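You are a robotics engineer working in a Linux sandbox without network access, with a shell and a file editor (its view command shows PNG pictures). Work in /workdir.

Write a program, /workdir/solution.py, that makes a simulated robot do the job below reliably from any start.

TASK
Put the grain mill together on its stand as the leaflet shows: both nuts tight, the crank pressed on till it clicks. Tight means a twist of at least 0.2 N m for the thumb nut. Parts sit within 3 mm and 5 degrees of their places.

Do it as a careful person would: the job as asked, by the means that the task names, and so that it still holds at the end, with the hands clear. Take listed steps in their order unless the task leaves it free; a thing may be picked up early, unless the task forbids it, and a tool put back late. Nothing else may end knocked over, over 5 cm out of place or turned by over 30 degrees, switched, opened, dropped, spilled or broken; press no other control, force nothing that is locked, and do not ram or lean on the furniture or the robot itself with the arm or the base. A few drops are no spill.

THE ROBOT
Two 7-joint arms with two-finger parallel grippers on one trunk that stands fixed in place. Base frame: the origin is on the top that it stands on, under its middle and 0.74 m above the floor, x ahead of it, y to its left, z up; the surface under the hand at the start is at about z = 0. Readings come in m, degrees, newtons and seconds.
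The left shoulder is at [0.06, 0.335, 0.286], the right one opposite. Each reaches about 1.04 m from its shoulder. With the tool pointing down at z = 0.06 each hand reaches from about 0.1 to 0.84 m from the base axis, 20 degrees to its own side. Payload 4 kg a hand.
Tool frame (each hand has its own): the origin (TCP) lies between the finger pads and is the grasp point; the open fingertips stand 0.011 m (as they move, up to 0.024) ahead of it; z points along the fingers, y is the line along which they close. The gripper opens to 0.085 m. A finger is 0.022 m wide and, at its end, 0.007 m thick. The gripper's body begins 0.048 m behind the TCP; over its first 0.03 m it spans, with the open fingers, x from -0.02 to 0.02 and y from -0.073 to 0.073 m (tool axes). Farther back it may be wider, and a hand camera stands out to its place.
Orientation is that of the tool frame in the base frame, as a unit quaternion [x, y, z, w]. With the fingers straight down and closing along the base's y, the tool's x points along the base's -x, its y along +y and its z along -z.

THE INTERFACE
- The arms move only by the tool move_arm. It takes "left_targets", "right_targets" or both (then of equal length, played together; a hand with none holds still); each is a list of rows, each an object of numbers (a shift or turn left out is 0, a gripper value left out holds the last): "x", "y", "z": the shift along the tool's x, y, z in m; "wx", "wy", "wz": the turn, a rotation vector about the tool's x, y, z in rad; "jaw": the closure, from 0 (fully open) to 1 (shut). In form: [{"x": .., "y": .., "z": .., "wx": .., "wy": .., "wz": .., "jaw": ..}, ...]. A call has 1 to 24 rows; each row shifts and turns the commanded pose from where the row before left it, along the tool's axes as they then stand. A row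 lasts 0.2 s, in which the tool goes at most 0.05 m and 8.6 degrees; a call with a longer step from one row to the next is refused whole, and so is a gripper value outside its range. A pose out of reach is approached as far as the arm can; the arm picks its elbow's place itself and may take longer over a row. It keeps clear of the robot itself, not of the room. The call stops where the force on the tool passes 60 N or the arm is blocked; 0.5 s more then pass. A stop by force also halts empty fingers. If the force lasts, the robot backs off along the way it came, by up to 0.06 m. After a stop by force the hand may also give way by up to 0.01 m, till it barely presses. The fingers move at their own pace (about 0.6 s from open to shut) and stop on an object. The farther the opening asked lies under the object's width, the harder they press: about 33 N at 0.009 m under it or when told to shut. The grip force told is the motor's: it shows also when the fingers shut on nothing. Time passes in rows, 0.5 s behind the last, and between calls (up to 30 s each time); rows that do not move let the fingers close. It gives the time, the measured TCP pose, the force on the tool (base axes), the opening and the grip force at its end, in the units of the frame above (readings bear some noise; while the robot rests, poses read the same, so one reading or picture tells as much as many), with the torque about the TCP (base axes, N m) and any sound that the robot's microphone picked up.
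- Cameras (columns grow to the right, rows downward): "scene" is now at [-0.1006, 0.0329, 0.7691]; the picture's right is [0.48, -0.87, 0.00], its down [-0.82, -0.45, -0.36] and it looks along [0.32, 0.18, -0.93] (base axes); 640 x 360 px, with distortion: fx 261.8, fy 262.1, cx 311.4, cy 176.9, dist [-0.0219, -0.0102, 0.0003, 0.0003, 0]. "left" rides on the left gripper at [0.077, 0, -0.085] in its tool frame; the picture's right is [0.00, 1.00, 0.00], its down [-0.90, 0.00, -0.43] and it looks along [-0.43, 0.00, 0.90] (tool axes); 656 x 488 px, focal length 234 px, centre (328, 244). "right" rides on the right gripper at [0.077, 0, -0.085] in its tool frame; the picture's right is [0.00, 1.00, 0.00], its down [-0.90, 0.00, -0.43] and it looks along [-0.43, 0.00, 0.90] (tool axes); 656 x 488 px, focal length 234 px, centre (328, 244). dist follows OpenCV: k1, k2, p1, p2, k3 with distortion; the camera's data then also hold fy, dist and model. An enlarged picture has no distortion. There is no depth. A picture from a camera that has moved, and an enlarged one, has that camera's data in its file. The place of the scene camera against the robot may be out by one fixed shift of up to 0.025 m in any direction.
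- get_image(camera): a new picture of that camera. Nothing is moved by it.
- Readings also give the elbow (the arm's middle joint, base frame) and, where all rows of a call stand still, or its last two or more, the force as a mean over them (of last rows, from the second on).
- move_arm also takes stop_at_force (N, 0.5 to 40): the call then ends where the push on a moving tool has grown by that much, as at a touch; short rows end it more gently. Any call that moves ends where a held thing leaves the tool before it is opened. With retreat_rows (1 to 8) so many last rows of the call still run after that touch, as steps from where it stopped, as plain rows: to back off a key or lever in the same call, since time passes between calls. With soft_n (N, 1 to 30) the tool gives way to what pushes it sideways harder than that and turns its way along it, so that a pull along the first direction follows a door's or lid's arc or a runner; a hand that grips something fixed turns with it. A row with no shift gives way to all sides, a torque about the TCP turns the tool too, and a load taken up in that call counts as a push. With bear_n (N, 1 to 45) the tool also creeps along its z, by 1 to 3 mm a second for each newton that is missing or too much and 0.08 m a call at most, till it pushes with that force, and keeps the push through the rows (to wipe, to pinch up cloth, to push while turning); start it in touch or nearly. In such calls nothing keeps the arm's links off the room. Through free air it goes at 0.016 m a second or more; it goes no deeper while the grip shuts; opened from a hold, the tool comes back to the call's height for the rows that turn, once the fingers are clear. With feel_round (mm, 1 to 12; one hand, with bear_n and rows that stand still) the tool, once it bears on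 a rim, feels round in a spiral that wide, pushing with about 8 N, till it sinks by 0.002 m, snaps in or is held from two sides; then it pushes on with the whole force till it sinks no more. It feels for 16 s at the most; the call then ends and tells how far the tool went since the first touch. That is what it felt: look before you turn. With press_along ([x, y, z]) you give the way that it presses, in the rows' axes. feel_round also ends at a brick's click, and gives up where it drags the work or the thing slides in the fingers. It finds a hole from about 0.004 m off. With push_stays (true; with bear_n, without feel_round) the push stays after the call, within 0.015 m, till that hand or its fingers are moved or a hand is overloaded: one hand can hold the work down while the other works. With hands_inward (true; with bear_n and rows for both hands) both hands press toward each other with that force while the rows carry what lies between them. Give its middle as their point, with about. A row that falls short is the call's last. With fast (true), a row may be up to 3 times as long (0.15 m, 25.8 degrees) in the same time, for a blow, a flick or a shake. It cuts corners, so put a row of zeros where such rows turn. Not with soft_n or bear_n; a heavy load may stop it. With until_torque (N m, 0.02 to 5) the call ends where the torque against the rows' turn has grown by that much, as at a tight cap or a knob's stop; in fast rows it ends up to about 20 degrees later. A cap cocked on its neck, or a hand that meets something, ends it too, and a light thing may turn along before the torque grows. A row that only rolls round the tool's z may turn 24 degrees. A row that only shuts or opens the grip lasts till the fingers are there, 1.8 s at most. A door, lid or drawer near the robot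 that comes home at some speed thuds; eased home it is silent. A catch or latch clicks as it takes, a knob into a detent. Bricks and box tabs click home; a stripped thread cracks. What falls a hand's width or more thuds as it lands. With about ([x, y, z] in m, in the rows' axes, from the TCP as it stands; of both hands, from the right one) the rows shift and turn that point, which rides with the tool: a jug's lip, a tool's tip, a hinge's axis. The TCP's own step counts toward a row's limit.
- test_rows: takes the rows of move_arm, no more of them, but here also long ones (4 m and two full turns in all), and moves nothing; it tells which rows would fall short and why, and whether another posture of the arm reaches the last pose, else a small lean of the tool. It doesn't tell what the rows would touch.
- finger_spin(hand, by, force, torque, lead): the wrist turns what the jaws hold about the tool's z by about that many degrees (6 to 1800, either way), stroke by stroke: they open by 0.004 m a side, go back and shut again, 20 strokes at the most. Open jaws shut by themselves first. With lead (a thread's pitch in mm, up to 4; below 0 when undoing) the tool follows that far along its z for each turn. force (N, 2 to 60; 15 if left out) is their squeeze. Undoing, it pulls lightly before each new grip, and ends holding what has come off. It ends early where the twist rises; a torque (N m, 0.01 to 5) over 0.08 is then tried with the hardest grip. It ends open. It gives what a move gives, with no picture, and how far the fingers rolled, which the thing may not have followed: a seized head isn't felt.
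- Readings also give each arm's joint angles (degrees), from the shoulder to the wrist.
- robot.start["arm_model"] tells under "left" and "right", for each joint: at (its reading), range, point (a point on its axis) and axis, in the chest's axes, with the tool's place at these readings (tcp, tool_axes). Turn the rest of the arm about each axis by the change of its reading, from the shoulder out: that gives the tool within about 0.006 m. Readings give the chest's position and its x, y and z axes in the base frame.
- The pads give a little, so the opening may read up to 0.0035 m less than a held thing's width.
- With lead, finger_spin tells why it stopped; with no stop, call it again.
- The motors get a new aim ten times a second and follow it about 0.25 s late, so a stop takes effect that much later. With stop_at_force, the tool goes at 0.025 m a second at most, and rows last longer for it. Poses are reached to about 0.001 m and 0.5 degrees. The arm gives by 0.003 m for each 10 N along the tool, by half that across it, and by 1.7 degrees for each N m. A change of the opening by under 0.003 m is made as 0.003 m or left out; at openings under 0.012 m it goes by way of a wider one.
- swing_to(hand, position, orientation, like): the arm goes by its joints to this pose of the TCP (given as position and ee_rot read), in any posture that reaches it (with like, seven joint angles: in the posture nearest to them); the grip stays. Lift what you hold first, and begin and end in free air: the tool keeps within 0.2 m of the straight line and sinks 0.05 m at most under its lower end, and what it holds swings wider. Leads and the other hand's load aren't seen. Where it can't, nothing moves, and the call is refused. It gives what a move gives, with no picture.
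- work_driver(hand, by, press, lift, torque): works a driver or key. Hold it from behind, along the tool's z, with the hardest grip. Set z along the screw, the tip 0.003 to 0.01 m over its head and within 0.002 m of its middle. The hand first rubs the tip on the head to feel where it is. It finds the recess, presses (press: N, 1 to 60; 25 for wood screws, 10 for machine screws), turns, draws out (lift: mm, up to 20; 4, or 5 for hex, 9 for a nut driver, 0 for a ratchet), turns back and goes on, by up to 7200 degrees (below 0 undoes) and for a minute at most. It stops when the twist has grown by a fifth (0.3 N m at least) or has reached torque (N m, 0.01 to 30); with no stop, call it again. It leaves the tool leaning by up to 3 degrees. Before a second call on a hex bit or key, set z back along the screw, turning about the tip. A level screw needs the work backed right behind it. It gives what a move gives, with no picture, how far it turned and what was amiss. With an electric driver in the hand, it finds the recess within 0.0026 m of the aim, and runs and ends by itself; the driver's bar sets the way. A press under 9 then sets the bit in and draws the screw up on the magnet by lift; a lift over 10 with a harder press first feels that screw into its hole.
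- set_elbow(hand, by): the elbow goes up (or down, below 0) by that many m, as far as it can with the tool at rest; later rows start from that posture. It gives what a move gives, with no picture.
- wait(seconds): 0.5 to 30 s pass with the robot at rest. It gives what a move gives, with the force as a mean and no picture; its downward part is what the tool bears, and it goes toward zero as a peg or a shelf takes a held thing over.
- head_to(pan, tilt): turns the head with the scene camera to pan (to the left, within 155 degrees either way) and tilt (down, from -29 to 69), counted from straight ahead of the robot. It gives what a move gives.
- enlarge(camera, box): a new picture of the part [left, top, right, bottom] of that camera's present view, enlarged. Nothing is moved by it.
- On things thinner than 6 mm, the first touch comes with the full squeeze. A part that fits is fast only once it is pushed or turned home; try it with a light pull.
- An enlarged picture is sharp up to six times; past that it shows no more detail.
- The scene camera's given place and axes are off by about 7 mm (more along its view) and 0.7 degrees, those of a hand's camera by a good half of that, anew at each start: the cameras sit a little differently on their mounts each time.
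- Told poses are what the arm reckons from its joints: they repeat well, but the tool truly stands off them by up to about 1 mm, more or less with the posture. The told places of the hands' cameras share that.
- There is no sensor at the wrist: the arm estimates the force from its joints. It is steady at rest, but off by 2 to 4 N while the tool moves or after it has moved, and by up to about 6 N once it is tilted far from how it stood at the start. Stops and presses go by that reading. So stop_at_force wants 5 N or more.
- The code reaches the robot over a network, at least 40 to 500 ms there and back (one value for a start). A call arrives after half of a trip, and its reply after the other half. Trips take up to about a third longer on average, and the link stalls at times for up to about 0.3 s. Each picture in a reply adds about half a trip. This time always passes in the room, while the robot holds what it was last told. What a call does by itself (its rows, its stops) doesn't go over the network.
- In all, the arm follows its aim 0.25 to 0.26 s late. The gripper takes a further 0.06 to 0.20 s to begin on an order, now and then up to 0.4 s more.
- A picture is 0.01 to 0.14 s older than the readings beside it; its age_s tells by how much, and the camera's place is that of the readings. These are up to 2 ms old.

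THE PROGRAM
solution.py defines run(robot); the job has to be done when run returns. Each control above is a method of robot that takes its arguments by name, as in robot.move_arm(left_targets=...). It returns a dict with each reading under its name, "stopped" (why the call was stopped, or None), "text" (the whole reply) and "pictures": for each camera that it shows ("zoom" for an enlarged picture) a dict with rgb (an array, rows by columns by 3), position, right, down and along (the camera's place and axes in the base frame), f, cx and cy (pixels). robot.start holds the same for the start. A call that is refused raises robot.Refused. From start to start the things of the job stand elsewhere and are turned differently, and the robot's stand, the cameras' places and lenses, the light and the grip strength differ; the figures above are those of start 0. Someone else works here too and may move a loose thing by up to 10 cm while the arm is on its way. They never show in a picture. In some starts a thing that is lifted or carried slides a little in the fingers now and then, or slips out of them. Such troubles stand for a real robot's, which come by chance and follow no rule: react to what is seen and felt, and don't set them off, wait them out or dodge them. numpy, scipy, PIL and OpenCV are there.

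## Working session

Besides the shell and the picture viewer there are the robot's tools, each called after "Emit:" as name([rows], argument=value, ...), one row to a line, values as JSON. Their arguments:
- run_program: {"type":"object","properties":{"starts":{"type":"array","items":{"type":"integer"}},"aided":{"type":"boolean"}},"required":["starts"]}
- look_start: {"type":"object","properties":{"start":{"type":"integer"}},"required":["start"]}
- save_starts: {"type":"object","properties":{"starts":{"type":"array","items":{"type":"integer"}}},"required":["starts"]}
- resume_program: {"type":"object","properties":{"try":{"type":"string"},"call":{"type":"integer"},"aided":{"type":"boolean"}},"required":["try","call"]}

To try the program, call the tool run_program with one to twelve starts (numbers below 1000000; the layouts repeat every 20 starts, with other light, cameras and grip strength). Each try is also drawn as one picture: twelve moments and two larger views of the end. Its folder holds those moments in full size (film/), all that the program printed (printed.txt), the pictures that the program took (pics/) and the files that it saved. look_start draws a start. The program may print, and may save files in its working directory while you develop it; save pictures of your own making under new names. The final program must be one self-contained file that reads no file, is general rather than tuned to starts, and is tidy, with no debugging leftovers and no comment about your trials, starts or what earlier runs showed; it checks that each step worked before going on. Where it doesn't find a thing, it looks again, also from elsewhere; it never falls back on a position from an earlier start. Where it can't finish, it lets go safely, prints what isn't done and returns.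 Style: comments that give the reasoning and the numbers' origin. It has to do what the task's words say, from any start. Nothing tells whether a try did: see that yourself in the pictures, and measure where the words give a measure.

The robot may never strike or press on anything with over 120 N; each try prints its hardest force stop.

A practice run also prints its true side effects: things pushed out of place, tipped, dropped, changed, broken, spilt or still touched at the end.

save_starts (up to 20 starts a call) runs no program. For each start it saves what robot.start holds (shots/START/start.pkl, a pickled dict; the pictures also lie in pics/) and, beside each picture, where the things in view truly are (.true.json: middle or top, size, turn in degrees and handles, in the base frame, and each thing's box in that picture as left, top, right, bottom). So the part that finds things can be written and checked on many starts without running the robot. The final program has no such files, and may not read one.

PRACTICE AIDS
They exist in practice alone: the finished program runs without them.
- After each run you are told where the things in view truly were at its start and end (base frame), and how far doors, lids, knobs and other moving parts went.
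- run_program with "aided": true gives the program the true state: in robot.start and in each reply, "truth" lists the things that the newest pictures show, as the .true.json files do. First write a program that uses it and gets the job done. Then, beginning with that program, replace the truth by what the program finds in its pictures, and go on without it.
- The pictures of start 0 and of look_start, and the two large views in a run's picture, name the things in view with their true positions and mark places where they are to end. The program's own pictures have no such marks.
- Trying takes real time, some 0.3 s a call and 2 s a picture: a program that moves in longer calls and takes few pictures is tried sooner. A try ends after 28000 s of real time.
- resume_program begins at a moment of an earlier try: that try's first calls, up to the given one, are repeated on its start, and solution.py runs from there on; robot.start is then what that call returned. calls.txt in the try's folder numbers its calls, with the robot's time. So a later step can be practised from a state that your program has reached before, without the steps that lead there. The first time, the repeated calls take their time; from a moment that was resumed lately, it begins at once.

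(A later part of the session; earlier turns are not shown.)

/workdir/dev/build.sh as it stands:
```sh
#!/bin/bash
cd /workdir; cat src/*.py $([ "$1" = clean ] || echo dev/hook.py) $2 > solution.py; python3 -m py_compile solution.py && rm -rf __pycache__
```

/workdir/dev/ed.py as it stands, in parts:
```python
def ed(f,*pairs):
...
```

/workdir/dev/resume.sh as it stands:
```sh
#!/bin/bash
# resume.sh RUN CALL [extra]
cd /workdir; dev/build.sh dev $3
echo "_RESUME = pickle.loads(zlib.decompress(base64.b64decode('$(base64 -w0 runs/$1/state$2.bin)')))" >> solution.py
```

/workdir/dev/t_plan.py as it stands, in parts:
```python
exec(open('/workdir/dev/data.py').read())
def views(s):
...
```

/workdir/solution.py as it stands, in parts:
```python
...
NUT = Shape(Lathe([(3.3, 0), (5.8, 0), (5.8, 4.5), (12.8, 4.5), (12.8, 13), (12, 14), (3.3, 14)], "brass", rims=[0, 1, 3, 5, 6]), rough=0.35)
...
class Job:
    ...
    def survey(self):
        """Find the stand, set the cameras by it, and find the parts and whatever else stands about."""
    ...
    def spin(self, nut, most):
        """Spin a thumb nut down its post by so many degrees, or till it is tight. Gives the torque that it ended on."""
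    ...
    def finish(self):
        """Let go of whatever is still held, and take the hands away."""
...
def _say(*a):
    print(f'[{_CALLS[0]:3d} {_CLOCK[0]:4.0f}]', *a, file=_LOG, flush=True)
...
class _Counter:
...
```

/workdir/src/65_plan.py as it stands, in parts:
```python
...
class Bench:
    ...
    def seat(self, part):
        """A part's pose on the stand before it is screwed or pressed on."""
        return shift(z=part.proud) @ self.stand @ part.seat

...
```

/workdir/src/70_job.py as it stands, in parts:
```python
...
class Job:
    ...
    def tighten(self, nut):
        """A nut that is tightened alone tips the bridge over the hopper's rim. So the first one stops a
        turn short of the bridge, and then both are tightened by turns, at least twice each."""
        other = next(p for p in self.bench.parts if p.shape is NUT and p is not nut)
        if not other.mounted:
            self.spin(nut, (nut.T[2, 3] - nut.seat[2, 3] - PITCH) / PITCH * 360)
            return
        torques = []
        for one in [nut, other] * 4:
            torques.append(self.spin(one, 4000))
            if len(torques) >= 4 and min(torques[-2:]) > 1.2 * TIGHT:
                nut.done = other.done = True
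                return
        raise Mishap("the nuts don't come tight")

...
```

```bash
cd /workdir && cat src/60_parts.py src/65_plan.py
```

```text
# ----------------------------------------------------------------------------------------------
# The parts: how they rest, how they are held and where they go
# ----------------------------------------------------------------------------------------------

def plain_holds(width, low, **where):
    """Straight down if there is room; else with the pads a little to one side, or leaning."""
    return ([Hold(width, low, **where)] + [Hold(width, low, 0, PAD + s, cost=0.5, **where) for s in (-4, 4)]
            + [Hold(width, low, tilt, 5, cost=0.5, **where) for tilt in (15, 25, 35)])


def past_the_spindle(width, low, aside):
    """The spindle stands higher over a low seat than the palm does over the fingertips, so the hand has
    to lean. From 35 degrees on the backs of the fingers also pass the posts. The plain holds serve to
    bring a part out of a tight corner."""
    return [Hold(width, low, tilt, aside, cost=-tilt / 30) for tilt in (35, 40, 45)] + plain_holds(width, low)


class Tumble:
    """How a round part is handled once it has fallen over. On its side its axis leans by `side`. It is
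    gripped across `width`, at `height` along its axis and `aside` from it, with the fingertips up to
    `depth` past that spot (mm)."""

    def __init__(self, width, height, side=90.0, aside=0.0, depth=8.0, two_sided=False):
        self.width, self.side, self.depth, self.two_sided = width, side, depth * MM, two_sided
        self.spot = np.array([0, aside, height]) * MM

    def rest(self, shape, degrees):
        """The part leaning by so much, with holds that stand it up or lay it on its side. A wall can
        only be pinched from its open end, which rules out the latter."""
        goals = (0,) if self.spot[1] else (0, self.side)
        holds = [hold for goal in goals if abs(degrees - goal) < 120 for hold in self.holds(shape, degrees, goal)]
        return Rest(shape, holds, 0 if degrees == 180 else 360, leaning(shape, degrees))

    def holds(self, shape, now, then):
        """The hand leans one way to take the part and about as much the other way to put it down."""
        before, after = leaning(shape, now), leaning(shape, then)
        spot, turned = apply(before, self.spot), after @ inv(before)
        for yaw, more in itertools.product((0, 180), (0, 8, 16, 30)):
            # The camera can't dip as far as it can rise, so the larger share goes to the end where it is up.
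            tilt = (now - then) / 2 * (1 if yaw == 0 else -1) + more
            axes = (turn("z", yaw) @ DOWN @ turn("y", tilt))[:3, :3]
            # Draw the pads back till their corners clear the bench both times. If the part then slips
            # off their tips, let it be dropped the last few mm.
            for drop in (0, 2.5 * MM, 5 * MM):
                tip = spot + self.depth * axes[:, 2]
                for T, floor in [(np.eye(4), 1.5 * MM), (turned, MM - drop)] * 8:
                    corners = apply(T, [tip + s * PAD * MM * axes[:, 0] for s in (-1, 1)])
                    tip = tip + T[2, :3] * max(0, floor - corners[:, 2].min())
                if (tip - spot) @ axes[:, 2] > 2.5 * MM - drop / 2:
                    yield Hold(self.width, tip[2] / MM - PAD * np.sin(np.radians(tilt)), tilt, at=tip[:2] / MM, yaw=yaw,
                               cost=drop / (5 * MM) + more / 30 + 0.5 * (tilt < -20))
                    break


def leaning(shape, degrees):
    T = turn("y", degrees)
    return shift(z=-apply(T, shape.hull)[:, 2].min()) @ T


class Part:
    """rests[0] is upright. seat: its pose on the stand. proud: how high over that it stays till it is
    screwed or pressed on. gates: what it is threaded on or into on its way down (the loose spindle, the
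    posts or some other fixed thing), each with the height of the part's underside where they meet. In mm."""

    def __init__(self, name, rests, seat=None, tumble=None, proud=0, **gates):
        self.name, self.shape, self.seat, self.tumble, self.proud = name, rests[0].shape, seat, tumble, proud * MM
        self.rests = rests + ([tumble.rest(self.shape, tumble.side)] if tumble else [])
        self.gates = {gate: z * MM for gate, z in gates.items()}
        self.T, self.rest = None, rests[0]
        self.mounted = self.done = False        # on the stand; also screwed, pressed or pushed home
        self.last = None        # where it was when it was lost from sight
        self.not_at = []        # places where a close look didn't show it

    def __str__(self):
        return self.name

    def lose(self, T):
        self.T, self.last = None, apply(T, self.shape.middle)

    def doubt(self):
        """Have it looked for anew, and rather elsewhere."""
        self.lose(self.T)
        self.not_at.append(self.last)

    def is_at(self, T, reach):
        """Whether it stands at a pose, or at one that looks the same."""
        return T is not None and any(np.less(apart(self.T, P), (reach, 6)).all() for P in self.rests[0].alike(T))

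    def odds(self, score, place, near):
        """A likeness at a place counts less far from where the part is expected, and less each time that
        the place has failed a close look."""
        failed = sum(np.linalg.norm(place[:2] - p[:2]) < 8 * MM for p in self.not_at)
        return score / (1 + (np.linalg.norm(place[:2] - near[:2]) / 0.9) ** 2) * 0.6 ** failed

    def turns(self):
        """The ways in which it may be turned. A short, round part may lean at any angle."""
        if not self.tumble or self.shape is SPINDLE:
            return [turn("z", h) @ rest.T for rest in self.rests for h in range(0, rest.period or 1, 4)]
        return [turn("z", h) @ turn("y", a) for a in range(0, 91 if self.tumble.two_sided else 181, 15)
                for h in np.linspace(0, 360, 1 + int(24 * np.sin(np.radians(a))), endpoint=False)]

    def settle(self, T):
        """Take a measured pose for the part's, made exact where it is near to a rest or a level."""
        middle = apply(T, self.shape.middle)
        if self.tumble:
            axis = T[:3, 2] * (-1 if self.tumble.two_sided and T[2, 2] < 0 else 1)
            degrees = np.degrees(np.arccos(np.clip(axis[2], -1, 1)))
            degrees = next((a for a in (0, self.tumble.side, 180) if abs(a - degrees) < 6), degrees)
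            self.rest, yaw = self.tumble.rest(self.shape, degrees) if degrees else self.rests[0], heading(axis)
        else:
            self.rest = max(self.rests, key=lambda rest: rest.T[2, :3] @ T[2, :3])
            yaw = heading((T @ inv(self.rest.T))[:, 0])
        T = turn("z", yaw) @ self.rest.T
        T = shift(*middle - apply(T, self.shape.middle)) @ T
        low = apply(T, self.shape.hull)[:, 2].min()
        self.T = shift(z=next((z * MM - low for z in (0, PLATE, DECK) if abs(z * MM - low) < 3 * MM), 0)) @ T


def mill_parts():
    """The parts in the leaflet's order. Each seat follows from the sizes of the parts under it."""
    def at(z, y=0.0, yaw=0.0):
        return shift(0, y * MM, z * MM) @ turn("z", yaw)

    both = (0, 180)
    flour_bin = Rest(BIN, [hold for yaw in both for hold in (
        [Hold(60, 26, tilt, at=(-12, 0), yaw=yaw) for tilt in (0, 15, 30)]
        + [Hold(60, 24, tilt, at=(x, 0), yaw=yaw, cost=2) for x in (-26, 4, 26) for tilt in (-20, -12, 0, 12, 20, 35)]
        + [Hold(4, 30, tilt, at=(0, y), yaw=yaw, cost=2.5) for y in (-28, 28) for tilt in (0, 20, 35)])], 360)
    bush, nut = Rest(BUSH, plain_holds(23.6, 9.5)), Rest(NUT, plain_holds(25.6, 5))
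    # The hopper is wider than the jaws open, so its rim is pinched. Pads that lean only catch that with a corner.
    hopper = Rest(HOPPER, [Hold(3, 39, tilt, PAD if tilt == 0 else 6, at=(0, 42.6), yaw=yaw, cost=tilt / 10, firm=tilt == 0)
                           for tilt in (0, 8, 15, 25) for yaw in both])
    bridge = Rest(BRIDGE, [Hold(26, 1.5, tilt, PAD if tilt == 0 else 4, at=(x, 0), cost=abs(x) / 30)
                           for x in (0, -25, 25) for tilt in (0, 20, 35)], 180)
    # The crank lies on its hub and its knob. A hold on the knob that leans by about 45 degrees leans
    # as much the other way once the crank stands.
    on_its_side = [Rest(CRANK, [Hold(24, 1.5, tilt, 0, at=(72, -5.5 * s), yaw=-90 * s, cost=abs(tilt - 45) / 20) for tilt in (35, 45, 55)]
                        + [Hold(24, 4, tilt, at=(72, -5.5 * s), yaw=yaw) for tilt in (0, 10, 20, 30) for yaw in (-90, 90)]
                        + [Hold(4.7, 6, tilt, at=(x, 16 * s), yaw=yaw, cost=abs(x - 46) / 20) for x in (26, 40) for tilt in (0, 20, 35) for yaw in both],
                        360, shift(z=11.5 * MM) @ turn("x", 88 * s) @ shift(z=-18.5 * MM)) for s in (-1, 1)]
    bush_over, nut_over = Tumble(23.6, 12.5), Tumble(25.6, 9.3)
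    return [
        Part("flour bin", [flour_bin], at(PLATE)),
        Part("lower bush", [bush], at(66), bush_over, fixed=DECK + 1),
        Part("spindle", [Rest(SPINDLE, [Hold(10, 112, tilt) for tilt in (0, 15)])], at(68), Tumble(10, 120, 92), fixed=84),
        Part("spacer", [Rest(SPACER, past_the_spindle(19.4, 1, 3))], at(89), Tumble(19.4, 4.5, two_sided=True), spindle=SPINDLE_TOP),
        Part("cone burr", [Rest(CONE, past_the_spindle(33.6, 1, 4))], at(98), Tumble(32, 5, 104), spindle=SPINDLE_TOP),
        Part("burr housing", [Rest(HOUSING, past_the_spindle(59.8, 15, 14))], at(DECK), Tumble(59.8, 19, depth=3.5), fixed=80),
        Part("ring burr", [Rest(RING_BURR, past_the_spindle(50.8, 13, 7))], at(100), Tumble(50.8, 12), fixed=112),
        Part("hopper", [hopper], at(112), Tumble(3, 44, 69, 42.6), fixed=124),
        Part("bridge", [bridge], at(158, yaw=90), spindle=SPINDLE_TOP, posts=POST_TOP),
        Part("left thumb nut", [nut], at(168, POST_Y), nut_over, proud=6, posts=POST_TOP),
        Part("right thumb nut", [nut], at(168, -POST_Y), nut_over, proud=6, posts=POST_TOP),
        Part("upper bush", [bush], at(160), bush_over, spindle=SPINDLE_TOP, fixed=168),
        Part("setting ring", [Rest(SETTING_RING, plain_holds(31.3, 1.5))], at(178), Tumble(31.3, 5, two_sided=True), fixed=SPINDLE_TOP),
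        Part("crank", [Rest(CRANK, [Hold(22, 2, yaw=yaw) for yaw in both], 360)] + on_its_side, at(188, yaw=-90), proud=3, fixed=SPINDLE_TOP),
    ]


# The bin is set down with its back end 5 mm short of its slot; the fingers can carry it half in.
BEFORE_SLOT, HALF_IN = shift(-90 * MM, 0, PLATE * MM), shift(-56 * MM, 0, PLATE * MM)
# The spindle is found by the holder that it stands in, with its foot 14 mm over the bench.
IN_HOLDER = shift(z=14 * MM)
LOADED_HOLDER = Rest(Shape(*HOLDER.solids, Lathe(SPINDLE.solids[0].profile / MM, at=(0, 0, 14))), period=90)
# ----------------------------------------------------------------------------------------------
# What stands where, and planning a part's way
# ----------------------------------------------------------------------------------------------

GAP, RELEASE_GAP = 6 * MM, 2.5 * MM     # between each pad and the part, on the way to it and from it
# Swings keep what is carried over the mill, the highest thing in front of the leaflets (0.21 m), even
# if they sink by the 0.05 m that the robot's description allows for.
CEILING = 0.26
ALOFT = shift(z=6 * MM)     # a part is set down by touch, so its place on the bench is planned a little over it
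PASSING, LOOSE_THINGS = 12 * MM, 40 * MM      # a carried part also passes over a bin or hopper that someone has moved


class Mishap(Exception):
    """A step didn't work out as planned."""


class Station:
    """A tool pose near the work, the pose straight over it that an arm swings to, and its posture there."""

    def __init__(self, cost, T, above, posture):
        self.cost, self.T, self.above, self.posture = cost, T, above, posture


class Plan:
    """An arm takes a part with one hold (`grip`: the tool in the part's frame) and brings it elsewhere."""

    def __init__(self, arm, hold, grip, picks, places):
        # The less the joints have to turn between the two stations, the shorter and simpler the way.
        costs = np.array([[a.cost + b.cost + np.abs(a.posture - b.posture).max() / 70 for b in places] for a in picks])
        self.arm, self.hold, self.grip, self.cost = arm, hold, grip, hold.cost + costs.min()
        self.picks = [picks[i] for i in costs.min(1).argsort()]
        self.places = [places[i] for i in costs[costs.min(1).argmin()].argsort()]


class Grasp:
    """A part in a hand. In the tool frame: T is its pose, `pads` the frame of the pads' touch, and
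    `seen` the pose that its picture gave, which shares the errors of later pictures."""

    def __init__(self, part, plan):
        self.part, self.width, self.T = part, plan.hold.width, inv(plan.grip)
        self.pads = self.T @ inv(part.rest.T) @ plan.hold.frame
        self.seen, self.agreement = self.T, 0.0


def attitude(T):
    """All holds close along a level line, so a heading and a tilt tell how the hand is turned."""
    yaw = heading(T[:3, 1]) - 90
    along = turn("z", -yaw)[:3, :3] @ T[:3, 2]
    return yaw, np.degrees(np.arctan2(-along[0], -along[2]))


class Bench:
    def __init__(self, arms):
        self.arms, self.parts = arms, mill_parts()
        self.holder = Part("spindle holder", [LOADED_HOLDER])
        self.stand = None
        self.relief = np.zeros(BENCH.shape, np.float32)
        self.barred = []        # (arm, tool pose) that the robot couldn't reach after all

    def part(self, name):
        return next(p for p in self.parts if p.name == name)

    def things(self, but=None, near=None, reach=0.2):
        """(shape, pose) of all that is known."""
        known = [(STAND, self.stand), (HOLDER, self.holder.T)] + [(p.shape, p.T) for p in self.parts if p is not but]
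        return [(shape, T) for shape, T in known if T is not None and (near is None or np.linalg.norm(T[:2, 3] - near[:2]) < reach)]

    def terrain(self, place, but=None):
        return Terrain(place, self.relief, self.things(but, place, 0.45) + [(ROBOT, np.eye(4))])

    def stations(self, poses, points, terrain, height, strokes=()):
        """For each arm the tool poses that it reaches with room for the hand, the best first.
        strokes: shifts that the hand has to be able to make from there."""
        poses = np.array(poses)
        margins = np.min([terrain.clearance(S @ poses, points) for S in (np.eye(4), *strokes)], axis=0)
        poses, margins = poses[margins >= 0], margins[margins >= 0]
        found = {arm: [] for arm in self.arms}
        if not len(poses):
            return found
        swivels = np.array([0.0, -35, 35, -70, 70])
        lows = np.tile(poses, (len(swivels), 1, 1))
        highs = lows.copy()
        highs[:, 2, 3] = np.maximum(height, lows[:, 2, 3] + 0.03)
        swivel = np.repeat(swivels, len(poses))
        for arm in self.arms:
            q, room = arm.chain.solve(highs, swivel)
            low_q, low_room = arm.chain.follow(q, lows)
            room = np.min([room, low_room] + [arm.chain.follow(low_q, S @ lows)[1] for S in strokes], axis=0)
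            cost = (np.tile(6 / (1 + margins), len(swivels)) + np.maximum(0, 22 - room) / 8 + np.abs(swivel) / 60
                    + np.abs(low_q[:, 6]) / 400 + np.abs(low_q[:, 3] - 100) / 100 + self.crowding(arm, low_q))
            cost = np.where(room > 4, cost, np.inf).reshape(len(swivels), -1)
            for i, k in enumerate(cost.argmin(0) * len(poses) + np.arange(len(poses))):
                if np.isfinite(cost.flat[k]) and not any(a is arm and np.less(apart(T, poses[i]), (0.015, 20)).all() for a, T in self.barred):
                    found[arm].append(Station(cost.flat[k], poses[i], highs[k], q[k]))
            found[arm].sort(key=lambda s: s.cost)
        return found

    def crowding(self, arm, postures):
        """A cost for postures near the mast or the other arm's column. The robot keeps a wide berth
        round its own parts and may refuse them."""
        T, points, _ = arm.chain.forward(postures)
        elbow, wrist, camera = points[:, 3], points[:, 5], (T @ arm.camera)[:, :3, 3]
        body = np.array([elbow, (elbow + wrist) / 2, wrist, camera, T[:, :3, 3]])[..., :2]
        column = arm.chain.points[0, :2] * (1, -1)
        return sum(np.maximum(0, 0.18 - np.linalg.norm(body - place, axis=2).min(0)) for place in (MAST, column)) / 0.025

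    def plan(self, part, rest, starts, goals=None):
        """The best way to bring a part from one of the starts to one of the goals, or else to its seat.
        None if there is none."""
        holds, strokes = [hold for hold in rest.holds if goals or hold.firm], []
        if not goals and part.shape is BIN:
            goals, strokes = [self.stand @ BEFORE_SLOT], [self.stand @ HALF_IN @ inv(self.stand @ BEFORE_SLOT)]
        goals = goals or part.rests[0].alike(self.stand @ part.seat)
        here, there = self.terrain(starts[0][:3, 3], part), self.terrain(goals[0][:3, 3], part)
        best = None
        for hold in sorted(holds, key=lambda h: h.cost):
            if best and best.cost < hold.cost + 1.5:
                break
            grip = inv(rest.T) @ hold.T
            places = self.stations([T @ grip for T in goals], hand_points(hold.width, hold.width + 2 * RELEASE_GAP), there,
                                   carrying_height(part.shape, goals[0], grip), strokes)
            if not any(places.values()):
                continue
            picks = self.stations([T @ grip for T in starts], hand_points(hold.width, hold.width + 2 * GAP), here,
                                  carrying_height(part.shape, starts[0], grip))
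            for arm in self.arms:
                if picks[arm] and places[arm]:
                    plan = Plan(arm, hold, grip, picks[arm], places[arm])
                    best = plan if best is None or plan.cost < best.cost else best
        return best

    def route(self, part):
        """A part's next move: to its seat if one hold allows that, else to a free spot that leads on.
        Gives the plan, and for a move to a free spot how the part will rest there."""
        upright, starts = part.rests[0], part.rest.alike(part.T)

        def goes_on(rest):
            # What has fallen over is stood up and taken anew; only the spindle can't stand by itself.
            return rest is upright or part.shape is SPINDLE

        plan = goes_on(part.rest) and self.plan(part, part.rest, starts)
        if plan:
            return plan, None
        spots = self.free_spots(part)
        for rest in part.rests[part.shape is SPINDLE:]:
            for spot in spots:
                goals = rest.at(spot)
                onward = self.plan(part, rest, goals, None if goes_on(rest) else [ALOFT @ T for T in upright.at(spot)])
                if onward and rest.period:
                    goals = [s.T @ inv(onward.grip) for s in onward.picks[:8]]
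                plan = onward and self.plan(part, part.rest, starts, [ALOFT @ T for T in goals])
                if plan:
                    return plan, rest
        return None, None

    def way_aside(self, part):
        """A plan that moves a part to a free spot as it lies, or None."""
        plans = (self.plan(part, part.rest, part.rest.alike(part.T), [ALOFT @ T for T in part.rest.at(spot)])
                 for spot in self.free_spots(part, part.T[:3, 3]))
        return next(filter(None, plans), None)

    def loose(self):
        """The parts that could be set aside."""
        return [p for p in self.parts if p.T is not None and not p.mounted and p.shape is not SPINDLE]

    def in_the_lane(self):
        """The parts that the bin would meet where it is set down before its slot, overhanging the plate."""
        points = apply(shift(z=MM) @ self.stand @ BEFORE_SLOT, BIN.surface())
        return [p for p in self.loose() if p.shape is not BIN
                and Terrain(points[0], 0 * self.relief, [(p.shape, p.T)]).clearance([np.eye(4)], points)[0] < 4]

    def skyline(self, but=None):
        height = self.relief.copy()
        for shape, T in self.things(but) + [(ROBOT, np.eye(4))]:
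            stamp(height, BENCH, shape, T)
        return height

    def ways(self, arm, goal):
        """Ways to carry a part to over a goal, as lists of tool poses, the best first. They keep low,
        so that a part that slips out doesn't fall far, but pass all things by PASSING."""
        grasp, start = arm.grasp, arm.aim
        cells = round(PASSING / BENCH.step)
        level = grown(np.maximum(self.skyline(), LOOSE_THINGS).astype(np.float32), cells) + PASSING
        points = np.vstack([hand_points(grasp.width)[::3], apply(grasp.T, grasp.part.shape.surface())])
        (yaw, tilt), (end_yaw, end_tilt) = attitude(start), attitude(goal)
        line, short = goal[:3, 3] - start[:3, 3], wrap(end_yaw - yaw)
        found = []
        for spin, bow in itertools.product((short, short - np.copysign(360, short)), (0, 0.25, -0.25)):
            # Two samples for each row of 25 mm or 8 degrees.
            n = 2 * int(max(np.linalg.norm(line[:2]) * (1 + abs(bow)) / 0.025, np.hypot(spin, end_tilt - tilt) / 8) + 1)
            poses = np.array([shift(*start[:3, 3] + t * line + 4 * t * (1 - t) * bow * np.cross(UP, line))
                              @ turn("z", yaw + t * spin) @ DOWN @ turn("y", tilt + t * (end_tilt - tilt)) for t in np.linspace(0, 1, n + 1)])
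            poses[-1] = goal
            need = np.array([T[2, 3] + (level[BENCH.cells(at)] - at[:, 2]).max() for T in poses for at in [apply(T, points)]])
            need[[0, -1]] = np.maximum(need[[0, -1]], (start[2, 3], goal[2, 3]))
            need, poses = ndimage.maximum_filter1d(need, 3)[::2], poses[::2]
            need = (need - 0.04 * np.abs(np.subtract.outer(*[np.arange(len(need))] * 2))).max(1)      # 40 mm a row up or down
            poses[:, 2, 3] = np.minimum(np.maximum.accumulate(need), np.maximum.accumulate(need[::-1])[::-1])
            posture, room = arm.posture[None], 90
            for T in poses:
                posture, left = arm.chain.follow(posture, T[None])
                room = min(room, left[0])
            if need.max() < 0.45:
                found.append((poses[:, 2, 3].sum() + 0.05 * len(poses) + 100 * (room < 3), list(poses)))
        return [poses for _, poses in sorted(found, key=lambda f: f[0])]

    def free_spots(self, part, not_near=None):
        """Places to set a part down at: well clear of all else, and handy to the stand and both arms."""
        height = self.skyline(part)
        stamp(height, BENCH, BIN, self.stand @ BEFORE_SLOT)
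        if not_near is not None:
            height[BENCH.cells(not_near)] = 0.1
        room = np.minimum(ndimage.distance_transform_edt(height == 0), ndimage.distance_transform_edt(height < 0.05) - 20) * BENCH.step
        room -= np.hypot(*part.shape.size[:2]) / 2
        x, y = np.moveaxis(BENCH.places, -1, 0)
        merit = np.minimum(room, 0.05) - 0.1 * np.hypot(x - 0.3, y - 0.6 * self.stand[1, 3])
        merit[(room < 0.01) | (x < 0.14) | (x > 0.5)] = -np.inf
        spots = []
        while len(spots) < 8 and merit.max() > -0.06:
            spots.append(BENCH.places[np.unravel_index(merit.argmax(), merit.shape)])
            merit[np.linalg.norm(BENCH.places - spots[-1], axis=2) < 0.07] = -np.inf
        return spots

    def hints(self, part, views, near):
        """Where the views suggest that a part lies, as (x, y, level), the likeliest first."""
        others, on_stand, found = self.things(part), heights(STAND, self.stand, BENCH.places), []
        for z in (0.0, PLATE * MM, DECK * MM):
            extent = grown(np.uint8(np.abs(on_stand - z) < MM), 5) > 0 if z else None
            taken = [(apply(T, shape.middle), shape.size[:2].min() / 2) for shape, T in others
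                     if shape is not STAND and apply(T, shape.hull)[:, 2].max() > z]
            found += [(score, footing(part.shape, T)) for rest in part.rests for score, T in rest.find(views, near, others, taken, 4, (z, extent))]
        places = [place for _, place in sorted(found, key=lambda f: -part.odds(*f, near))]
        return [p for i, p in enumerate(places) if all(np.linalg.norm(p - q) > 12 * MM for q in places[:i])]

    def seat(self, part):
        """A part's pose on the stand before it is screwed or pressed on."""
        return shift(z=part.proud) @ self.stand @ part.seat

    def in_holder(self):
        return None if self.holder.T is None else self.holder.T @ IN_HOLDER


def carrying_height(shape, T, grip):
    """The TCP's height at which a part that is held in the pose T passes over everything."""
    return CEILING + max((T @ grip)[2, 3] - apply(T, shape.hull)[:, 2].min(), 0.025)
```

```bash
cd /workdir && cat dev/hook.py src/40_mill.py
```

```text
# ======== development logging (not part of the solution) ========
import pickle, time, zlib, resource
np.set_printoptions(precision=1, suppress=True, linewidth=200)
_LOG = open('dev.txt', 'w'); _N = [0]; _CLOCK = [0.0]; _CALLS = [0]; _IN = []; _W = [0]; _Q = [0]; _TRUTH = [[]]; _LAST = [None, None]; _SURVEY = []
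def _say(*a):
    print(f'[{_CALLS[0]:3d} {_CLOCK[0]:4.0f}]', *a, file=_LOG, flush=True)
def _d(A, B):
    return f'{(B[:3,3]-A[:3,3])/MM} {np.degrees(log_rot(B[:3,:3]@A[:3,:3].T))}'
_vinit = View.__init__
def _vi(s, picture, *a, **k):
    _vinit(s, picture, *a, **k); s.meta = {k: v for k, v in picture.items() if k != 'rgb'}; s.call = len(_SURVEY)
View.__init__ = _vi
def _nm(s): return next((k for k, v in globals().items() if v is s and k.isupper()), None)
def _dump(tag, view, shape, T0, T, others, **kw):
    _N[0] += 1
    pickle.dump(dict(tag=tag, pic=view.meta, call=view.call, camT=view.T, bench=view.bench, shape=_nm(shape), T0=T0, T=T, others=[(_nm(s), P) for s, P in others if _nm(s)],
                     tool=view.covers[0][1] if view.covers else None, opening=_W[0], truth=_TRUTH[0], **kw), open(f'v{_N[0]:03d}.pkl', 'wb'))
    return f'v{_N[0]:03d}'
def _wrap(cls, name, before=None, after=None):
    f = getattr(cls, name, None)
    if f is None: return
    def g(self, *a, **k):
        _IN.append(name)
        try:
            if before: before(self, *a, **k)
            r = f(self, *a, **k)
            if after: after(self, r, *a, **k)
            return r
        except Mishap as e:
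            if not getattr(e, 'said', 0): e.said = 1; _say('MISHAP in', '/'.join(_IN[1:]), e)
            raise
        finally: _IN.pop()
    setattr(cls, name, g)
_NAMES = {'flour bin': BIN, 'bush': BUSH, 'spindle': SPINDLE, 'spacer': SPACER, 'cone burr': CONE, 'burr housing': HOUSING, 'ring burr': RING_BURR, 'hopper': HOPPER,
          'bridge': BRIDGE, 'setting ring': SETTING_RING, 'thumb nut': NUT, 'crank': CRANK}
def _true(shape, T):
    m = apply(T, shape.middle)
    c = [t for t in _TRUTH[0] if _NAMES.get(t['name']) is shape]
    if not c: return ''
    t = min(c, key=lambda t: np.linalg.norm(m - t['centre']))
    return f" err {(m - t['centre']) / MM} lean {lean(T):.1f}/{t['tilt']}"
_fit = fit
def fit(views, shape, T, freedom, reach, others=(), frame=None):
    r = _fit(views, shape, T, freedom, reach, others, frame)
    if _IN and not {'identify', 'survey', 'examine'} & set(_IN) and _IN[-1] != 'judge':
        if _IN[-1] == 'sight_spindle':
            if _LAST[0] is None or r[1] > _LAST[0][0][1]: _LAST[0] = (r, views[0], T, others, frame)
        else: _say('   fit', _IN[-1][:11], _d(T, r[0]), f'{r[1]:.2f}', _dump(_IN[-1], views[0], shape, T, r[0], others, score=r[1], freedom=freedom, reach=reach, frame=frame), _true(shape, r[0]))
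    return r
def _sighted(job, r, *a):
    (T, score), view, T0, others, frame = _LAST[0]; _LAST[0] = None
    _say('   spindle top', r / MM, f'{score:.2f}', _dump('sight_spindle', view, SPINDLE, frame, T, others, score=score), _true(SPINDLE, T))
_wrap(Job, 'sight_spindle', None, _sighted)
def _judged(self, r, view, T, reach, others=(), spin=0):
    if not {'identify', 'survey', 'search'} & set(_IN):
        _say('   judge', _d(T, r[0]), f'{r[1]:.2f}', _dump('judge', view, self.shape, T, r[0], others, score=r[1], reach=reach), _true(self.shape, r[0]))
_wrap(Rest, 'judge', None, _judged)
def _read(self, r, reply):
    _CLOCK[0] = reply.get('clock', _CLOCK[0]); _W[0] = self.opening
    if reply.get('stopped') or reply.get('heard') or 'strokes' in reply:
        _say('   stop:', str(reply.get('stopped'))[:70].replace('stopped in ', '').replace('the force on the tool changed', 'TOUCH'), '| F', self.force, 'z %.1f' % (self.T[2, 3] / MM),
             {k[-20:]: v for k, v in reply.items() if not k.startswith(('left', 'right', 'chest', 'head', 'pictures', 'text', 'clock', 'stopped', 'arm_model', 'truth'))})
_wrap(Arm, 'read', None, _read)
for _n in ('spot', 'note_grasp', 'in_hand', 'sight_stand', 'sight_posts', 'set_down', 'put_on', 'slide_in', 'tighten', 'click_on', 'push_home', 'inspect', 'line_up', 'thread', 'check_grip'):
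    _wrap(Job, _n)
_wrap(Job, 'gauge', None, lambda s, r, arm: _say('   gauge', r, 'base %.2f' % arm.grasp.agreement, _true(arm.grasp.part.shape, arm.T @ arm.grasp.T)))
def _ri(q): return q.rests.index(q.rest) if q.rest in q.rests else len(q.rests) - 1
def _mounting(job, p):
    _say('==', p, 'MB', resource.getrusage(resource.RUSAGE_SELF).ru_maxrss // 1024); b = job.bench
    st = dict(job.robot.start); st['pictures'] = {n: dict(st['pictures'][n], rgb=np.zeros((488, 656, 3), np.uint8)) for n in ('left', 'right')}
    state = dict(start=st, arms=[(a.camera, a.offset, a.white, a.aim) for a in job.arms], stand=b.stand, relief=b.relief.astype(np.float16), calls=_CALLS[0],
                 parts=[(q.T, _ri(q), q.mounted) for q in b.parts + [b.holder]])
    open(f'state{_CALLS[0]}.bin', 'wb').write(zlib.compress(pickle.dumps(state)))
_wrap(Job, 'mount', _mounting)
_RESUME = None
_mount, _survey = Job.mount, Job.survey
def _mount2(job, p):
    if not (_RESUME and p.mounted): return _mount(job, p)
def _survey2(job):
    if not _RESUME: return _survey(job)
    s, b = _RESUME, job.bench
    for a, (cam, off, w, aim) in zip(job.arms, s['arms']):
        a.camera, a.offset, a.white, a.aim = cam, off, w, aim; a.read(job.robot._r.start)
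    b.stand, b.relief = s['stand'], s['relief'].astype(np.float32); _CALLS[0] = s['calls']
    for q, (T, r, m) in zip(b.parts + [b.holder], s['parts']): q.T, q.rest, q.mounted = T, q.rests[r], m
Job.mount, Job.survey = _mount2, _survey2
_enl = Arm.enlarged
def _enl2(arm, box):
    v = _enl(arm, box); _SURVEY.append(dict(call=v.call, arm=arm.name, tool=arm.T, camT=v.T, opening=arm.opening, white=arm.white, stack=list(_IN), truth=_TRUTH[0]))
    pickle.dump(_SURVEY, open('views.pkl', 'wb')); return v
Arm.enlarged = _enl2
_wrap(Job, 'search', lambda s, p, *a, **k: _say(' search', p, p.last is not None and p.last / MM), lambda s, r, p: _say(' found', p, footing(p.shape, p.T) / MM, _true(p.shape, p.T)))
_wrap(Job, 'put_back', lambda s, arm: _say(' put back'))
_wrap(Job, 'take', None, lambda s, r, p, plan: _say(' taken, opening %.1f' % (plan.arm.opening / MM)))
_wrap(Job, 'carry', None, lambda s, r, arm, *a: _say(' carried, z %.0f' % ((arm.T @ arm.grasp.T)[2, 3] / MM), 'tool', arm.T[:3, 3] / MM))
_wrap(Job, 'lower', None, lambda s, r, arm, gates, seat: _say(' lowered to', ((arm.T @ arm.grasp.T)[:3, 3] - seat[:3, 3]) / MM) or _LAST.__setitem__(1, seat))
_wrap(Job, 'press', None, lambda s, r, arm, *a, **k: _say(' pressed', a[:1], k, ((arm.T @ arm.grasp.T)[:3, 3] - _LAST[1][:3, 3]) / MM if arm.grasp and 'thread' in _IN else arm.T[:3, 3] / MM, 'F', arm.force))
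_wrap(Job, 'identify', None, lambda s, r, p, *a, **k: _say(' identify', p, p.T is not None and (apply(p.T, p.shape.middle) / MM, _ri(p)), p.T is not None and _true(p.shape, p.T)))
_wrap(Job, 'examine', None, lambda s, r, p, place, turns: _say(' examined', p, place / MM, len(turns), '%.2f' % r[1], r[0] is not None and (footing(p.shape, r[0]) / MM, _true(p.shape, r[0])), 'views to', len(_SURVEY)))
_wrap(Job, 'spin', None, lambda s, r, p, most: _say(' spun', p, r, [(t.get('yaw'), round(t['centre'][2] / MM, 2)) for t in _TRUTH[0] if t['name'] == 'thumb nut' and np.linalg.norm(p.T[:2, 3] - t['centre'][:2]) < 0.01]))
_wrap(Job, 'tamp', None, lambda s, r, p, *a: _say(' tamped', p, '%.1f' % (r[1] / MM)))
_wrap(Job, 'set_aside', None, lambda s, r, p: r and _say(' set aside'))
_wrap(Bench, 'way_aside', None, lambda s, r, p: _say(' way aside', p, bool(r)))
_wrap(Job, 'survey', None, lambda s, r: _say('stand', s.bench.stand[:3, 3] / MM, '%.2f' % heading(s.bench.stand[:, 0]), [(a.camera[:3, 3] / MM, a.offset / MM) for a in s.arms]))
_wrap(Job, 'approach', None, lambda s, r, *a: _say(' approach', r[0].name, r[1][:3, 3] / MM))
_wrap(Bench, 'route', None, lambda s, r, p, *a: _say(' no route') if not r[0] else _say(' route', r[0].arm.name, 'tilt %.0f' % attitude(r[0].hold.T)[1], 'pick %.1f place %.1f' % (r[0].picks[0].cost, r[0].places[0].cost), 'via spot' if r[1] else ''))
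_wrap(Arm, 'swing', None, lambda s, r, T, *a: r or _say('   no swing', s.name, T[:3, 3] / MM))
_wrap(Arm, 'reaches', None, lambda s, r, *T: r or _say('   no reach', s.name, T[-1][:3, 3] / MM, _Q[1][:300]))
_wrap(Arm, 'move', None, lambda s, r, *T, **k: r == 'it fell short' and _say('   SHORT', s.name, _d(T[-1], s.T), '/'.join(_IN[1:]), _Q[1][:200]))
_Q.append('')
class _Counter:
    def __init__(s, r): s._r = r
    def __getattr__(s, n):
        f = getattr(s._r, n)
        if n == 'start' and _RESUME: return _RESUME['start']
        if n in ('start', 'Refused'): return f
        def g(**k):
            try: r = f(**k)
            except s._r.Refused as e:
                _say('   REFUSED', n, str(e)[:200]); raise
            if r.get('truth'): _TRUTH[0] = r['truth'] if isinstance(r['truth'], list) else r['truth']['things']
            _CALLS[0] += 1; _Q[0] = [r.get(h + '_joint angles') for h in ('left', 'right')]; _Q[1] = r['text']
            return r
        return g
_run = run
def run(robot):
    _run(_Counter(robot))
# ----------------------------------------------------------------------------------------------
# The mill. Sizes (mm) are measured on its parts; each has its origin in the middle of its underside.
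# ----------------------------------------------------------------------------------------------

PLATE, DECK, DECK_FRONT = 10.0, 74.0, -44.6     # the stand's origin is under the spindle, x to its back
POST_Y, POST_TOP, SPINDLE_TOP = 52.0, 185.0, 202.0


def circle(radius, x, y, z):
    return Lathe([(radius, 0), (radius + 0.01, 0)], at=(x, y, z + 0.01), rims=[0], walls=False)


POSTS = [Lathe([(0, DECK), (3, DECK), (3, POST_TOP - 1), (2, POST_TOP), (0, POST_TOP)], at=(0, y, 0), rims=[3])
         for y in (-POST_Y, POST_Y)]
STAND = Shape(
    Block((-117.6, -71.7, 0), (51.6, 71.7, PLATE), "walnut", lambda x, y, z: z > 9),
    Block((DECK_FRONT, -61.6, 64), (44.6, 61.6, DECK), "walnut", lambda x, y, z: z > 73 or x < -44 and abs(y) > 61 and z > 65),
    *[Block((DECK_FRONT, 32.3 * s, PLATE), (44.6, 61.6 * s, 64), "walnut", lambda x, y, z: x < -44 and 11 < z < 63) for s in (-1, 1)],
    Lathe([(30.35, DECK), (34.9, DECK), (34.9, 80), (32.15, 80), (30.35, 78.1)], rims=[2, 3, 4], walls=False),
    Lathe([(8.05, 66), (12.1, 66), (12.1, DECK + 0.8), (8.05, DECK + 0.8)], rims=[2, 3], walls=False),
    *[circle(4, x, y, 12.7) for x in (-62, -103.8) for y in (-59.8, 59.8)],
    *POSTS)
BIN = Shape(    # 80 x 60 x 46 with 4 mm walls; its rounded edges show 0.4 mm inside of that
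    Block((-39.6, -29.6, 0), (39.6, 29.6, 4), "teak", lambda x, y, z: z < 1),
    *[Block((-39.6, 26.2 * s, 0), (39.6, 29.6 * s, 45.7), "teak", lambda x, y, z: z > 45 and x == 0 or abs(y) > 29 and 1 < z < 45) for s in (-1, 1)],
    *[Block((36.2 * s, -29.6, 0), (39.6 * s, 29.6, 45.7), "teak", lambda x, y, z: z > 45 and y == 0) for s in (-1, 1)],
    Lathe([(0, 0), (6, 0), (7.9, 2), (7.9, 20), (0, 20)], "brass", at=(-59.6, 0, 29), along="x", rims=[2]), rough=0.55)
BUSH = Shape(Lathe([(5.3, 0), (6.9, 0), (8, 1.1), (8, 7.6), (12.05, 7.6), (12.05, 17.2), (6.6, 17.2), (5.3, 16.1)], "white"), rough=0.2)
SPINDLE = Shape(Lathe([(0, 0), (3.9, 0), (5, 1.1), (5, 16), (8.85, 16), (8.85, 21), (5, 21), (5, 132.6), (3.6, 134), (0, 134)], "tin"))
HOLDER = Shape(Block((-30, -30, 0), (30, 30, 5), "teak"), Block((-23.8, -23.8, 5), (23.8, 23.8, 30), "teak", lambda x, y, z: z > 6))
SPACER = Shape(Lathe([(6.65, 0), (9.95, 0), (9.95, 8.8), (6.65, 8.8), (5.4, 7.7), (5.4, 1.1)], "red"), rough=0.2)
CONE = Shape(Lathe([(5.7, 0), (17, 0), (10.4, 26), (5.7, 26)], "iron"), rough=0.45)
HOUSING = Shape(Lathe([(20.95, 0), (29.9, 0), (29.9, 38), (27.15, 38), (25.9, 36.8), (25.9, 26), (20.95, 26)], "green"))
RING_BURR = Shape(Lathe([(18.6, 0), (25.4, 0), (25.4, 22.6), (24.2, 24), (21, 24), (18.6, 21.2)], "iron", rims=[1, 2, 3, 4, 5]))
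HOPPER = Shape(Lathe([(26, 0), (29.7, 0), (29.7, 15), (44, 37.3), (44, 45.2), (41.2, 45.2), (41.2, 37.2), (26, 15)], "tin"))
BRIDGE = Shape(Block((-64, -13, 0), (64, 13, 10), "green"), circle(8.4, 0, 0, 10), *[circle(3.65, x, 0, 10) for x in (-POST_Y, POST_Y)])
NUT = Shape(Lathe([(3.3, 0), (5.8, 0), (5.8, 4.5), (12.8, 4.5), (12.8, 13), (12, 14), (3.3, 14)], "brass", rims=[0, 1, 3, 5, 6]), rough=0.35)
SETTING_RING = Shape(Lathe([(6.4, 0), (15.85, 0), (15.85, 9.7), (6.4, 9.7)], "iron"), rough=0.35)
CRANK = Shape(
    Lathe([(0, 14), (5.4, 14), (5.4, 1.3), (6.7, 0), (11, 0), (11, 17.5), (0, 17.5)], "tin"),
    Block((8, -6.9, 0.2), (81.4, 6.9, 4.6), "tin"),
    Lathe([(0, 4.7), (7, 4.7), (12, 16), (12, 32), (6.9, 37), (0, 37)], "red", at=(72, 0, 0), rims=[4]))
```

```bash
cd /workdir && ls runs/020_start17 | head -50 | tr '\n' ' '; grep -n "spun\|strokes" runs/020_start17/dev.txt | cut -c1-260 | tail -30
```

```text
calls.txt dev.txt film film.png pics printed.txt solution.py state109.bin state180.bin state211.bin state246.bin state280.bin state312.bin state344.bin state375.bin state409.bin state456.bin state540.bin state580.bin state611.bin state64.bin v001.pkl v002.pkl v003.pkl v004.pkl v005.pkl v006.pkl v007.pkl v008.pkl v009.pkl v010.pkl v011.pkl v012.pkl v013.pkl v014.pkl v015.pkl v016.pkl v017.pkl v018.pkl v019.pkl v020.pkl v021.pkl v022.pkl v023.pkl v024.pkl v025.pkl v026.pkl v027.pkl v028.pkl v029.pkl 191:[451 1027]    stop: None | F [ 1.  -1.3 -2. ] z 197.0 {'fingers rolled': 940.0, 'strokes': 6}
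192:[453 1099]    stop: None | F [-0.9 -0.6  0.2] z 198.4 {'fingers rolled': 860.0, 'strokes': 6}
194:[456 1101]  spun left thumb nut 0.0 [(-145.0, 176.0)]
212:[497 1216]    stop: None | F [-0.9 -0.4 -0.1] z 197.2 {'fingers rolled': 930.0, 'strokes': 6}
213:[499 1289]    stop: None | F [-1.7 -1.   0. ] z 197.4 {'fingers rolled': 900.0, 'strokes': 6}
214:[501 1341]    stop: the twist at the wrist rose to the torque asked for | F [-0.8 -2.4  0.1] z 199.2 {'fingers rolled': 425.0, 'strokes': 5}
216:[504 1343]  spun right thumb nut 0.35 [(-172.0, 175.0)]
219:[513 1385]    stop: the twist at the wrist rose to the torque asked for | F [-1.  -1.5 -0.3] z 200.2 {'fingers rolled': 216.0, 'strokes': 4}
221:[516 1388]  spun left thumb nut 0.35 [(-28.0, 175.0)]
224:[525 1410]    stop: the twist at the wrist rose to the torque asked for | F [-1.5 -0.5  1.4] z 199.8 {'fingers rolled': 2.0, 'strokes': 2}
226:[528 1412]  spun right thumb nut 0.35 [(-171.0, 175.0)]
229:[537 1439]    stop: the twist at the wrist rose to the torque asked for | F [-0.9 -2.2  0.7] z 199.3 {'fingers rolled': 66.0, 'strokes': 2}
231:[540 1441]  spun left thumb nut 0.35 [(-90.0, 175.0)]
```

```bash
cd /workdir && cat > /tmp/x_nut.py <<'EOF'

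import base64
def run(robot):
    global ASKED
    job = Job(_Counter(robot))
    job.survey()
    nuts = [p for p in job.bench.parts if p.shape is NUT]
    for t, order in ((0.22, (0, 1)), (0.35, (0, 1, 0)), (0.5, (1, 0, 1, 0))):
        for i in order:
            ASKED = t
            _say('ASK', t, nuts[i])
            job.spin(nuts[i], 4000)
            _say('TEXT', _Q[1][:100])
    job.finish()
EOF
dev/resume.sh 020_start17 540 /tmp/x_nut.py; tail -c 300 solution.py | head -c 100; grep -n "^import\|^from" solution.py
```

```text
a/7+Lbjf//Yh1z32h7y+Zkf+cKKTU+d8CG//OIVW0t3Pf4qD3ntouN/3/IhVw8/23PLTfuHTtn/1YW71//F0HVnrp/11POP5h57Z1:import itertools
2:import re
4:import cv2
5:import numpy as np
6:from scipy import ndimage
7:from scipy.spatial.transform import Rotation
2101:import pickle, time, zlib, resource
2228:import base64
```

Emit:
resume_program(try="020_start17", call=540, aided=true)

```text
start 17: the program ran to its end; ended at 1920 s after 112 calls; force stops 0; side effects: none; picture: runs/021_start17/film.png
truly, at the start (base frame, m): flour bin middle [0.375, 0.197, 0.023], turned -120.0 degrees; bush middle [0.37, -0.266, 0.009], turned 102.0 degrees; spindle middle [0.428, -0.162, 0.081], turned -54.0 degrees; spacer middle [0.255, -0.049, 0.005], turned 179.0 degrees; cone burr middle [0.216, 0.084, 0.013], turned 171.0 degrees; burr housing middle [0.274, 0.306, 0.019], turned 95.0 degrees; ring burr middle [0.466, -0.071, 0.012], turned -72.0 degrees; hopper middle [0.396, 0.312, 0.023], turned -91.0 degrees; bridge middle [0.2, 0.183, 0.005], turned 137.0 degrees; bush middle [0.482, 0.03, 0.009], turned -1.0 degrees; setting ring middle [0.338, -0.201, 0.005], turned 179.0 degrees; thumb nut middle [0.389, -0.069, 0.007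], turned -147.0 degrees; thumb nut middle [0.236, -0.212, 0.007], turned -80.0 degrees; crank middle [0.201, -0.133, 0.012], turned 169.0 degrees; spindle holder middle [0.428, -0.162, 0.015], turned -54.0 degrees; grain mill leaflet middle [0.638, 0.137, 0.133], turned -91.0 degrees
truly, at the end (base frame, m): flour bin middle [0.37, 0.051, 0.033], turned -90.0 degrees; bush middle [0.37, -0.266, 0.009], turned 102.0 degrees; spindle middle [0.379, 0.051, 0.135], turned -22.0 degrees; spacer middle [0.379, 0.051, 0.094], turned 158.0 degrees; cone burr middle [0.379, 0.051, 0.111], turned -169.0 degrees; burr housing middle [0.381, 0.05, 0.093], turned 45.0 degrees; ring burr middle [0.381, 0.05, 0.112], turned -93.0 degrees; hopper middle [0.381, 0.05, 0.135], turned -151.0 degrees; bridge middle [0.38, 0.051, 0.163], turned 89.0 degrees; bush middle [0.38, 0.051, 0.075], turned 5.0 degrees; setting ring middle [0.338, -0.201, 0.005], turned 179.0 degrees; thumb nut middle [0.38, 0.102, 0.175], turned -119.0 degrees; thumb nut middle [0.38, -0.002, 0.175], turned -171.0 degrees; crank middle [0.201, -0.133, 0.012], turned 169.0 degrees; long bolt middle [0.265, 0.495, 0.083], turned -90.0 degrees; long bolt middle [0.31, 0.495, 0.083], turned -90.0 degrees
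```

```bash
cd /workdir && grep -n "spun\|strokes\|ASK\|TEXT" runs/021_start17/dev.txt | cut -c1-260
```

```text
2:[540 1441] ASK 0.22 left thumb nut
5:[549 1461]    stop: the twist at the wrist rose to the torque asked for | F [ 0.  -0.7  0.2] z 199.9 {'fingers rolled': 2.0, 'strokes': 2}
7:[552 1463]  spun left thumb nut 0.22 [(-89.0, 175.0)]
8:[552 1463] TEXT 2.65 times; it has an f, cx and cy of its own
9:[552 1463] ASK 0.22 right thumb nut
12:[561 1486]    stop: the twist at the wrist rose to the torque asked for | F [-0.9  0.2 -0.5] z 200.2 {'fingers rolled': 28.0, 'strokes': 2}
14:[564 1488]  spun right thumb nut 0.22 [(-171.0, 175.0)]
15:[564 1488] TEXT 2.66 times; it has an f, cx and cy of its own
16:[564 1488] ASK 0.35 left thumb nut
19:[573 1509]    stop: the twist at the wrist rose to the torque asked for | F [-0.7 -2.   0.3] z 199.8 {'fingers rolled': 22.0, 'strokes': 2}
21:[576 1512]  spun left thumb nut 0.35 [(-96.0, 175.0)]
22:[576 1512] TEXT 2.64 times; it has an f, cx and cy of its own
23:[576 1512] ASK 0.35 right thumb nut
26:[585 1556]    stop: the twist at the wrist rose to the torque asked for | F [-0.5 -1.3 -0.4] z 200.3 {'fingers rolled': 174.0, 'strokes': 5}
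28:[588 1558]  spun right thumb nut 0.35 [(-171.0, 175.0)]
29:[588 1558] TEXT 2.65 times; it has an f, cx and cy of its own
30:[588 1558] ASK 0.35 left thumb nut
33:[597 1580]    stop: the twist at the wrist rose to the torque asked for | F [-0.8 -2.5  0.5] z 199.7 {'fingers rolled': 1.0, 'strokes': 2}
35:[600 1582]  spun left thumb nut 0.35 [(-102.0, 175.0)]
36:[600 1582] TEXT 2.65 times; it has an f, cx and cy of its own
37:[600 1582] ASK 0.5 right thumb nut
40:[609 1658]    stop: the grip shut on nothing | F [ 0.  -2.   0.9] z 207.0 {'fingers rolled': 483.0, 'strokes': 8}
43:[612 1660]  spun right thumb nut 0.0 [(-171.0, 175.0)]
44:[612 1660] TEXT 2.74 times; it has an f, cx and cy of its own
45:[612 1660] ASK 0.5 left thumb nut
48:[621 1702]    stop: the twist at the wrist rose to the torque asked for | F [-0.7 -0.6  0. ] z 201.1 {'fingers rolled': 190.0, 'strokes': 4}
50:[624 1704]  spun left thumb nut 0.5 [(-108.0, 175.0)]
51:[624 1704] TEXT 2.67 times; it has an f, cx and cy of its own
52:[624 1704] ASK 0.5 right thumb nut
55:[633 1776]    stop: None | F [-0.8 -2.  -0.2] z 201.1 {'fingers rolled': 740.0, 'strokes': 6}
56:[635 1856]    stop: the grip shut on nothing | F [-0.4 -1.5  0.1] z 205.7 {'fingers rolled': 540.0, 'strokes': 7}
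59:[638 1858]  spun right thumb nut 0.0 [(-171.0, 175.0)]
60:[638 1858] TEXT 2.76 times; it has an f, cx and cy of its own
61:[638 1858] ASK 0.5 left thumb nut
64:[647 1904]    stop: it turns too hard, or the strokes slip, at about 0.48 N m | F [-0.4 -1.5 -0.1] z 202.1 {'fingers rolled': 278.0, 'strokes': 4}
66:[650 1906]  spun left thumb nut 0.48 [(-119.0, 175.0)]
67:[650 1906] TEXT 2.69 times; it has an f, cx and cy of its own
```

```bash
cd /workdir && python3 - <<'EOF'
import sys; sys.path.insert(0,'/workdir/dev')
from ed import ed
ed('70_job.py', '''        turn short of the bridge, and then both are tightened by turns, at least twice each."""''',
 '''        turn short of the bridge, and then both are tightened by turns: at least three times each, since
        the bridge settles under them."""''',
 'if len(torques) >= 4 and min', 'if len(torques) >= 6 and min',
 'for one in [nut, other] * 4:', 'for one in [nut, other] * 5:')
EOF
cat > dev/x_check.py <<'EOF'

_finish = Job.finish
def _finish2(job):
    global ASKED
    if all(p.done for p in job.bench.parts):
        ASKED = 0.22
        for p in job.bench.parts:
            if p.shape is NUT and p.seat[1, 3] > 0:
                try:
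                    _say('CHECK'); job.spin(p, 4000)
                except Mishap as e: pass
    _finish(job)
Job.finish = _finish2
EOF
dev/build.sh dev dev/x_check.py; cat dev/lg.sh
```

```text
#!/bin/bash
# lg.sh RUN from to
sed -n "/$2/,/$3/p" /workdir/runs/$1/dev.txt | cut -c1-160 | grep -v "fit in_hand\|identify\|carried\|sight_stand" | sed 's/ lean / /; s/-0\. /0 /g; s/ 0\. / 0 /g; s/  */ /g'
```

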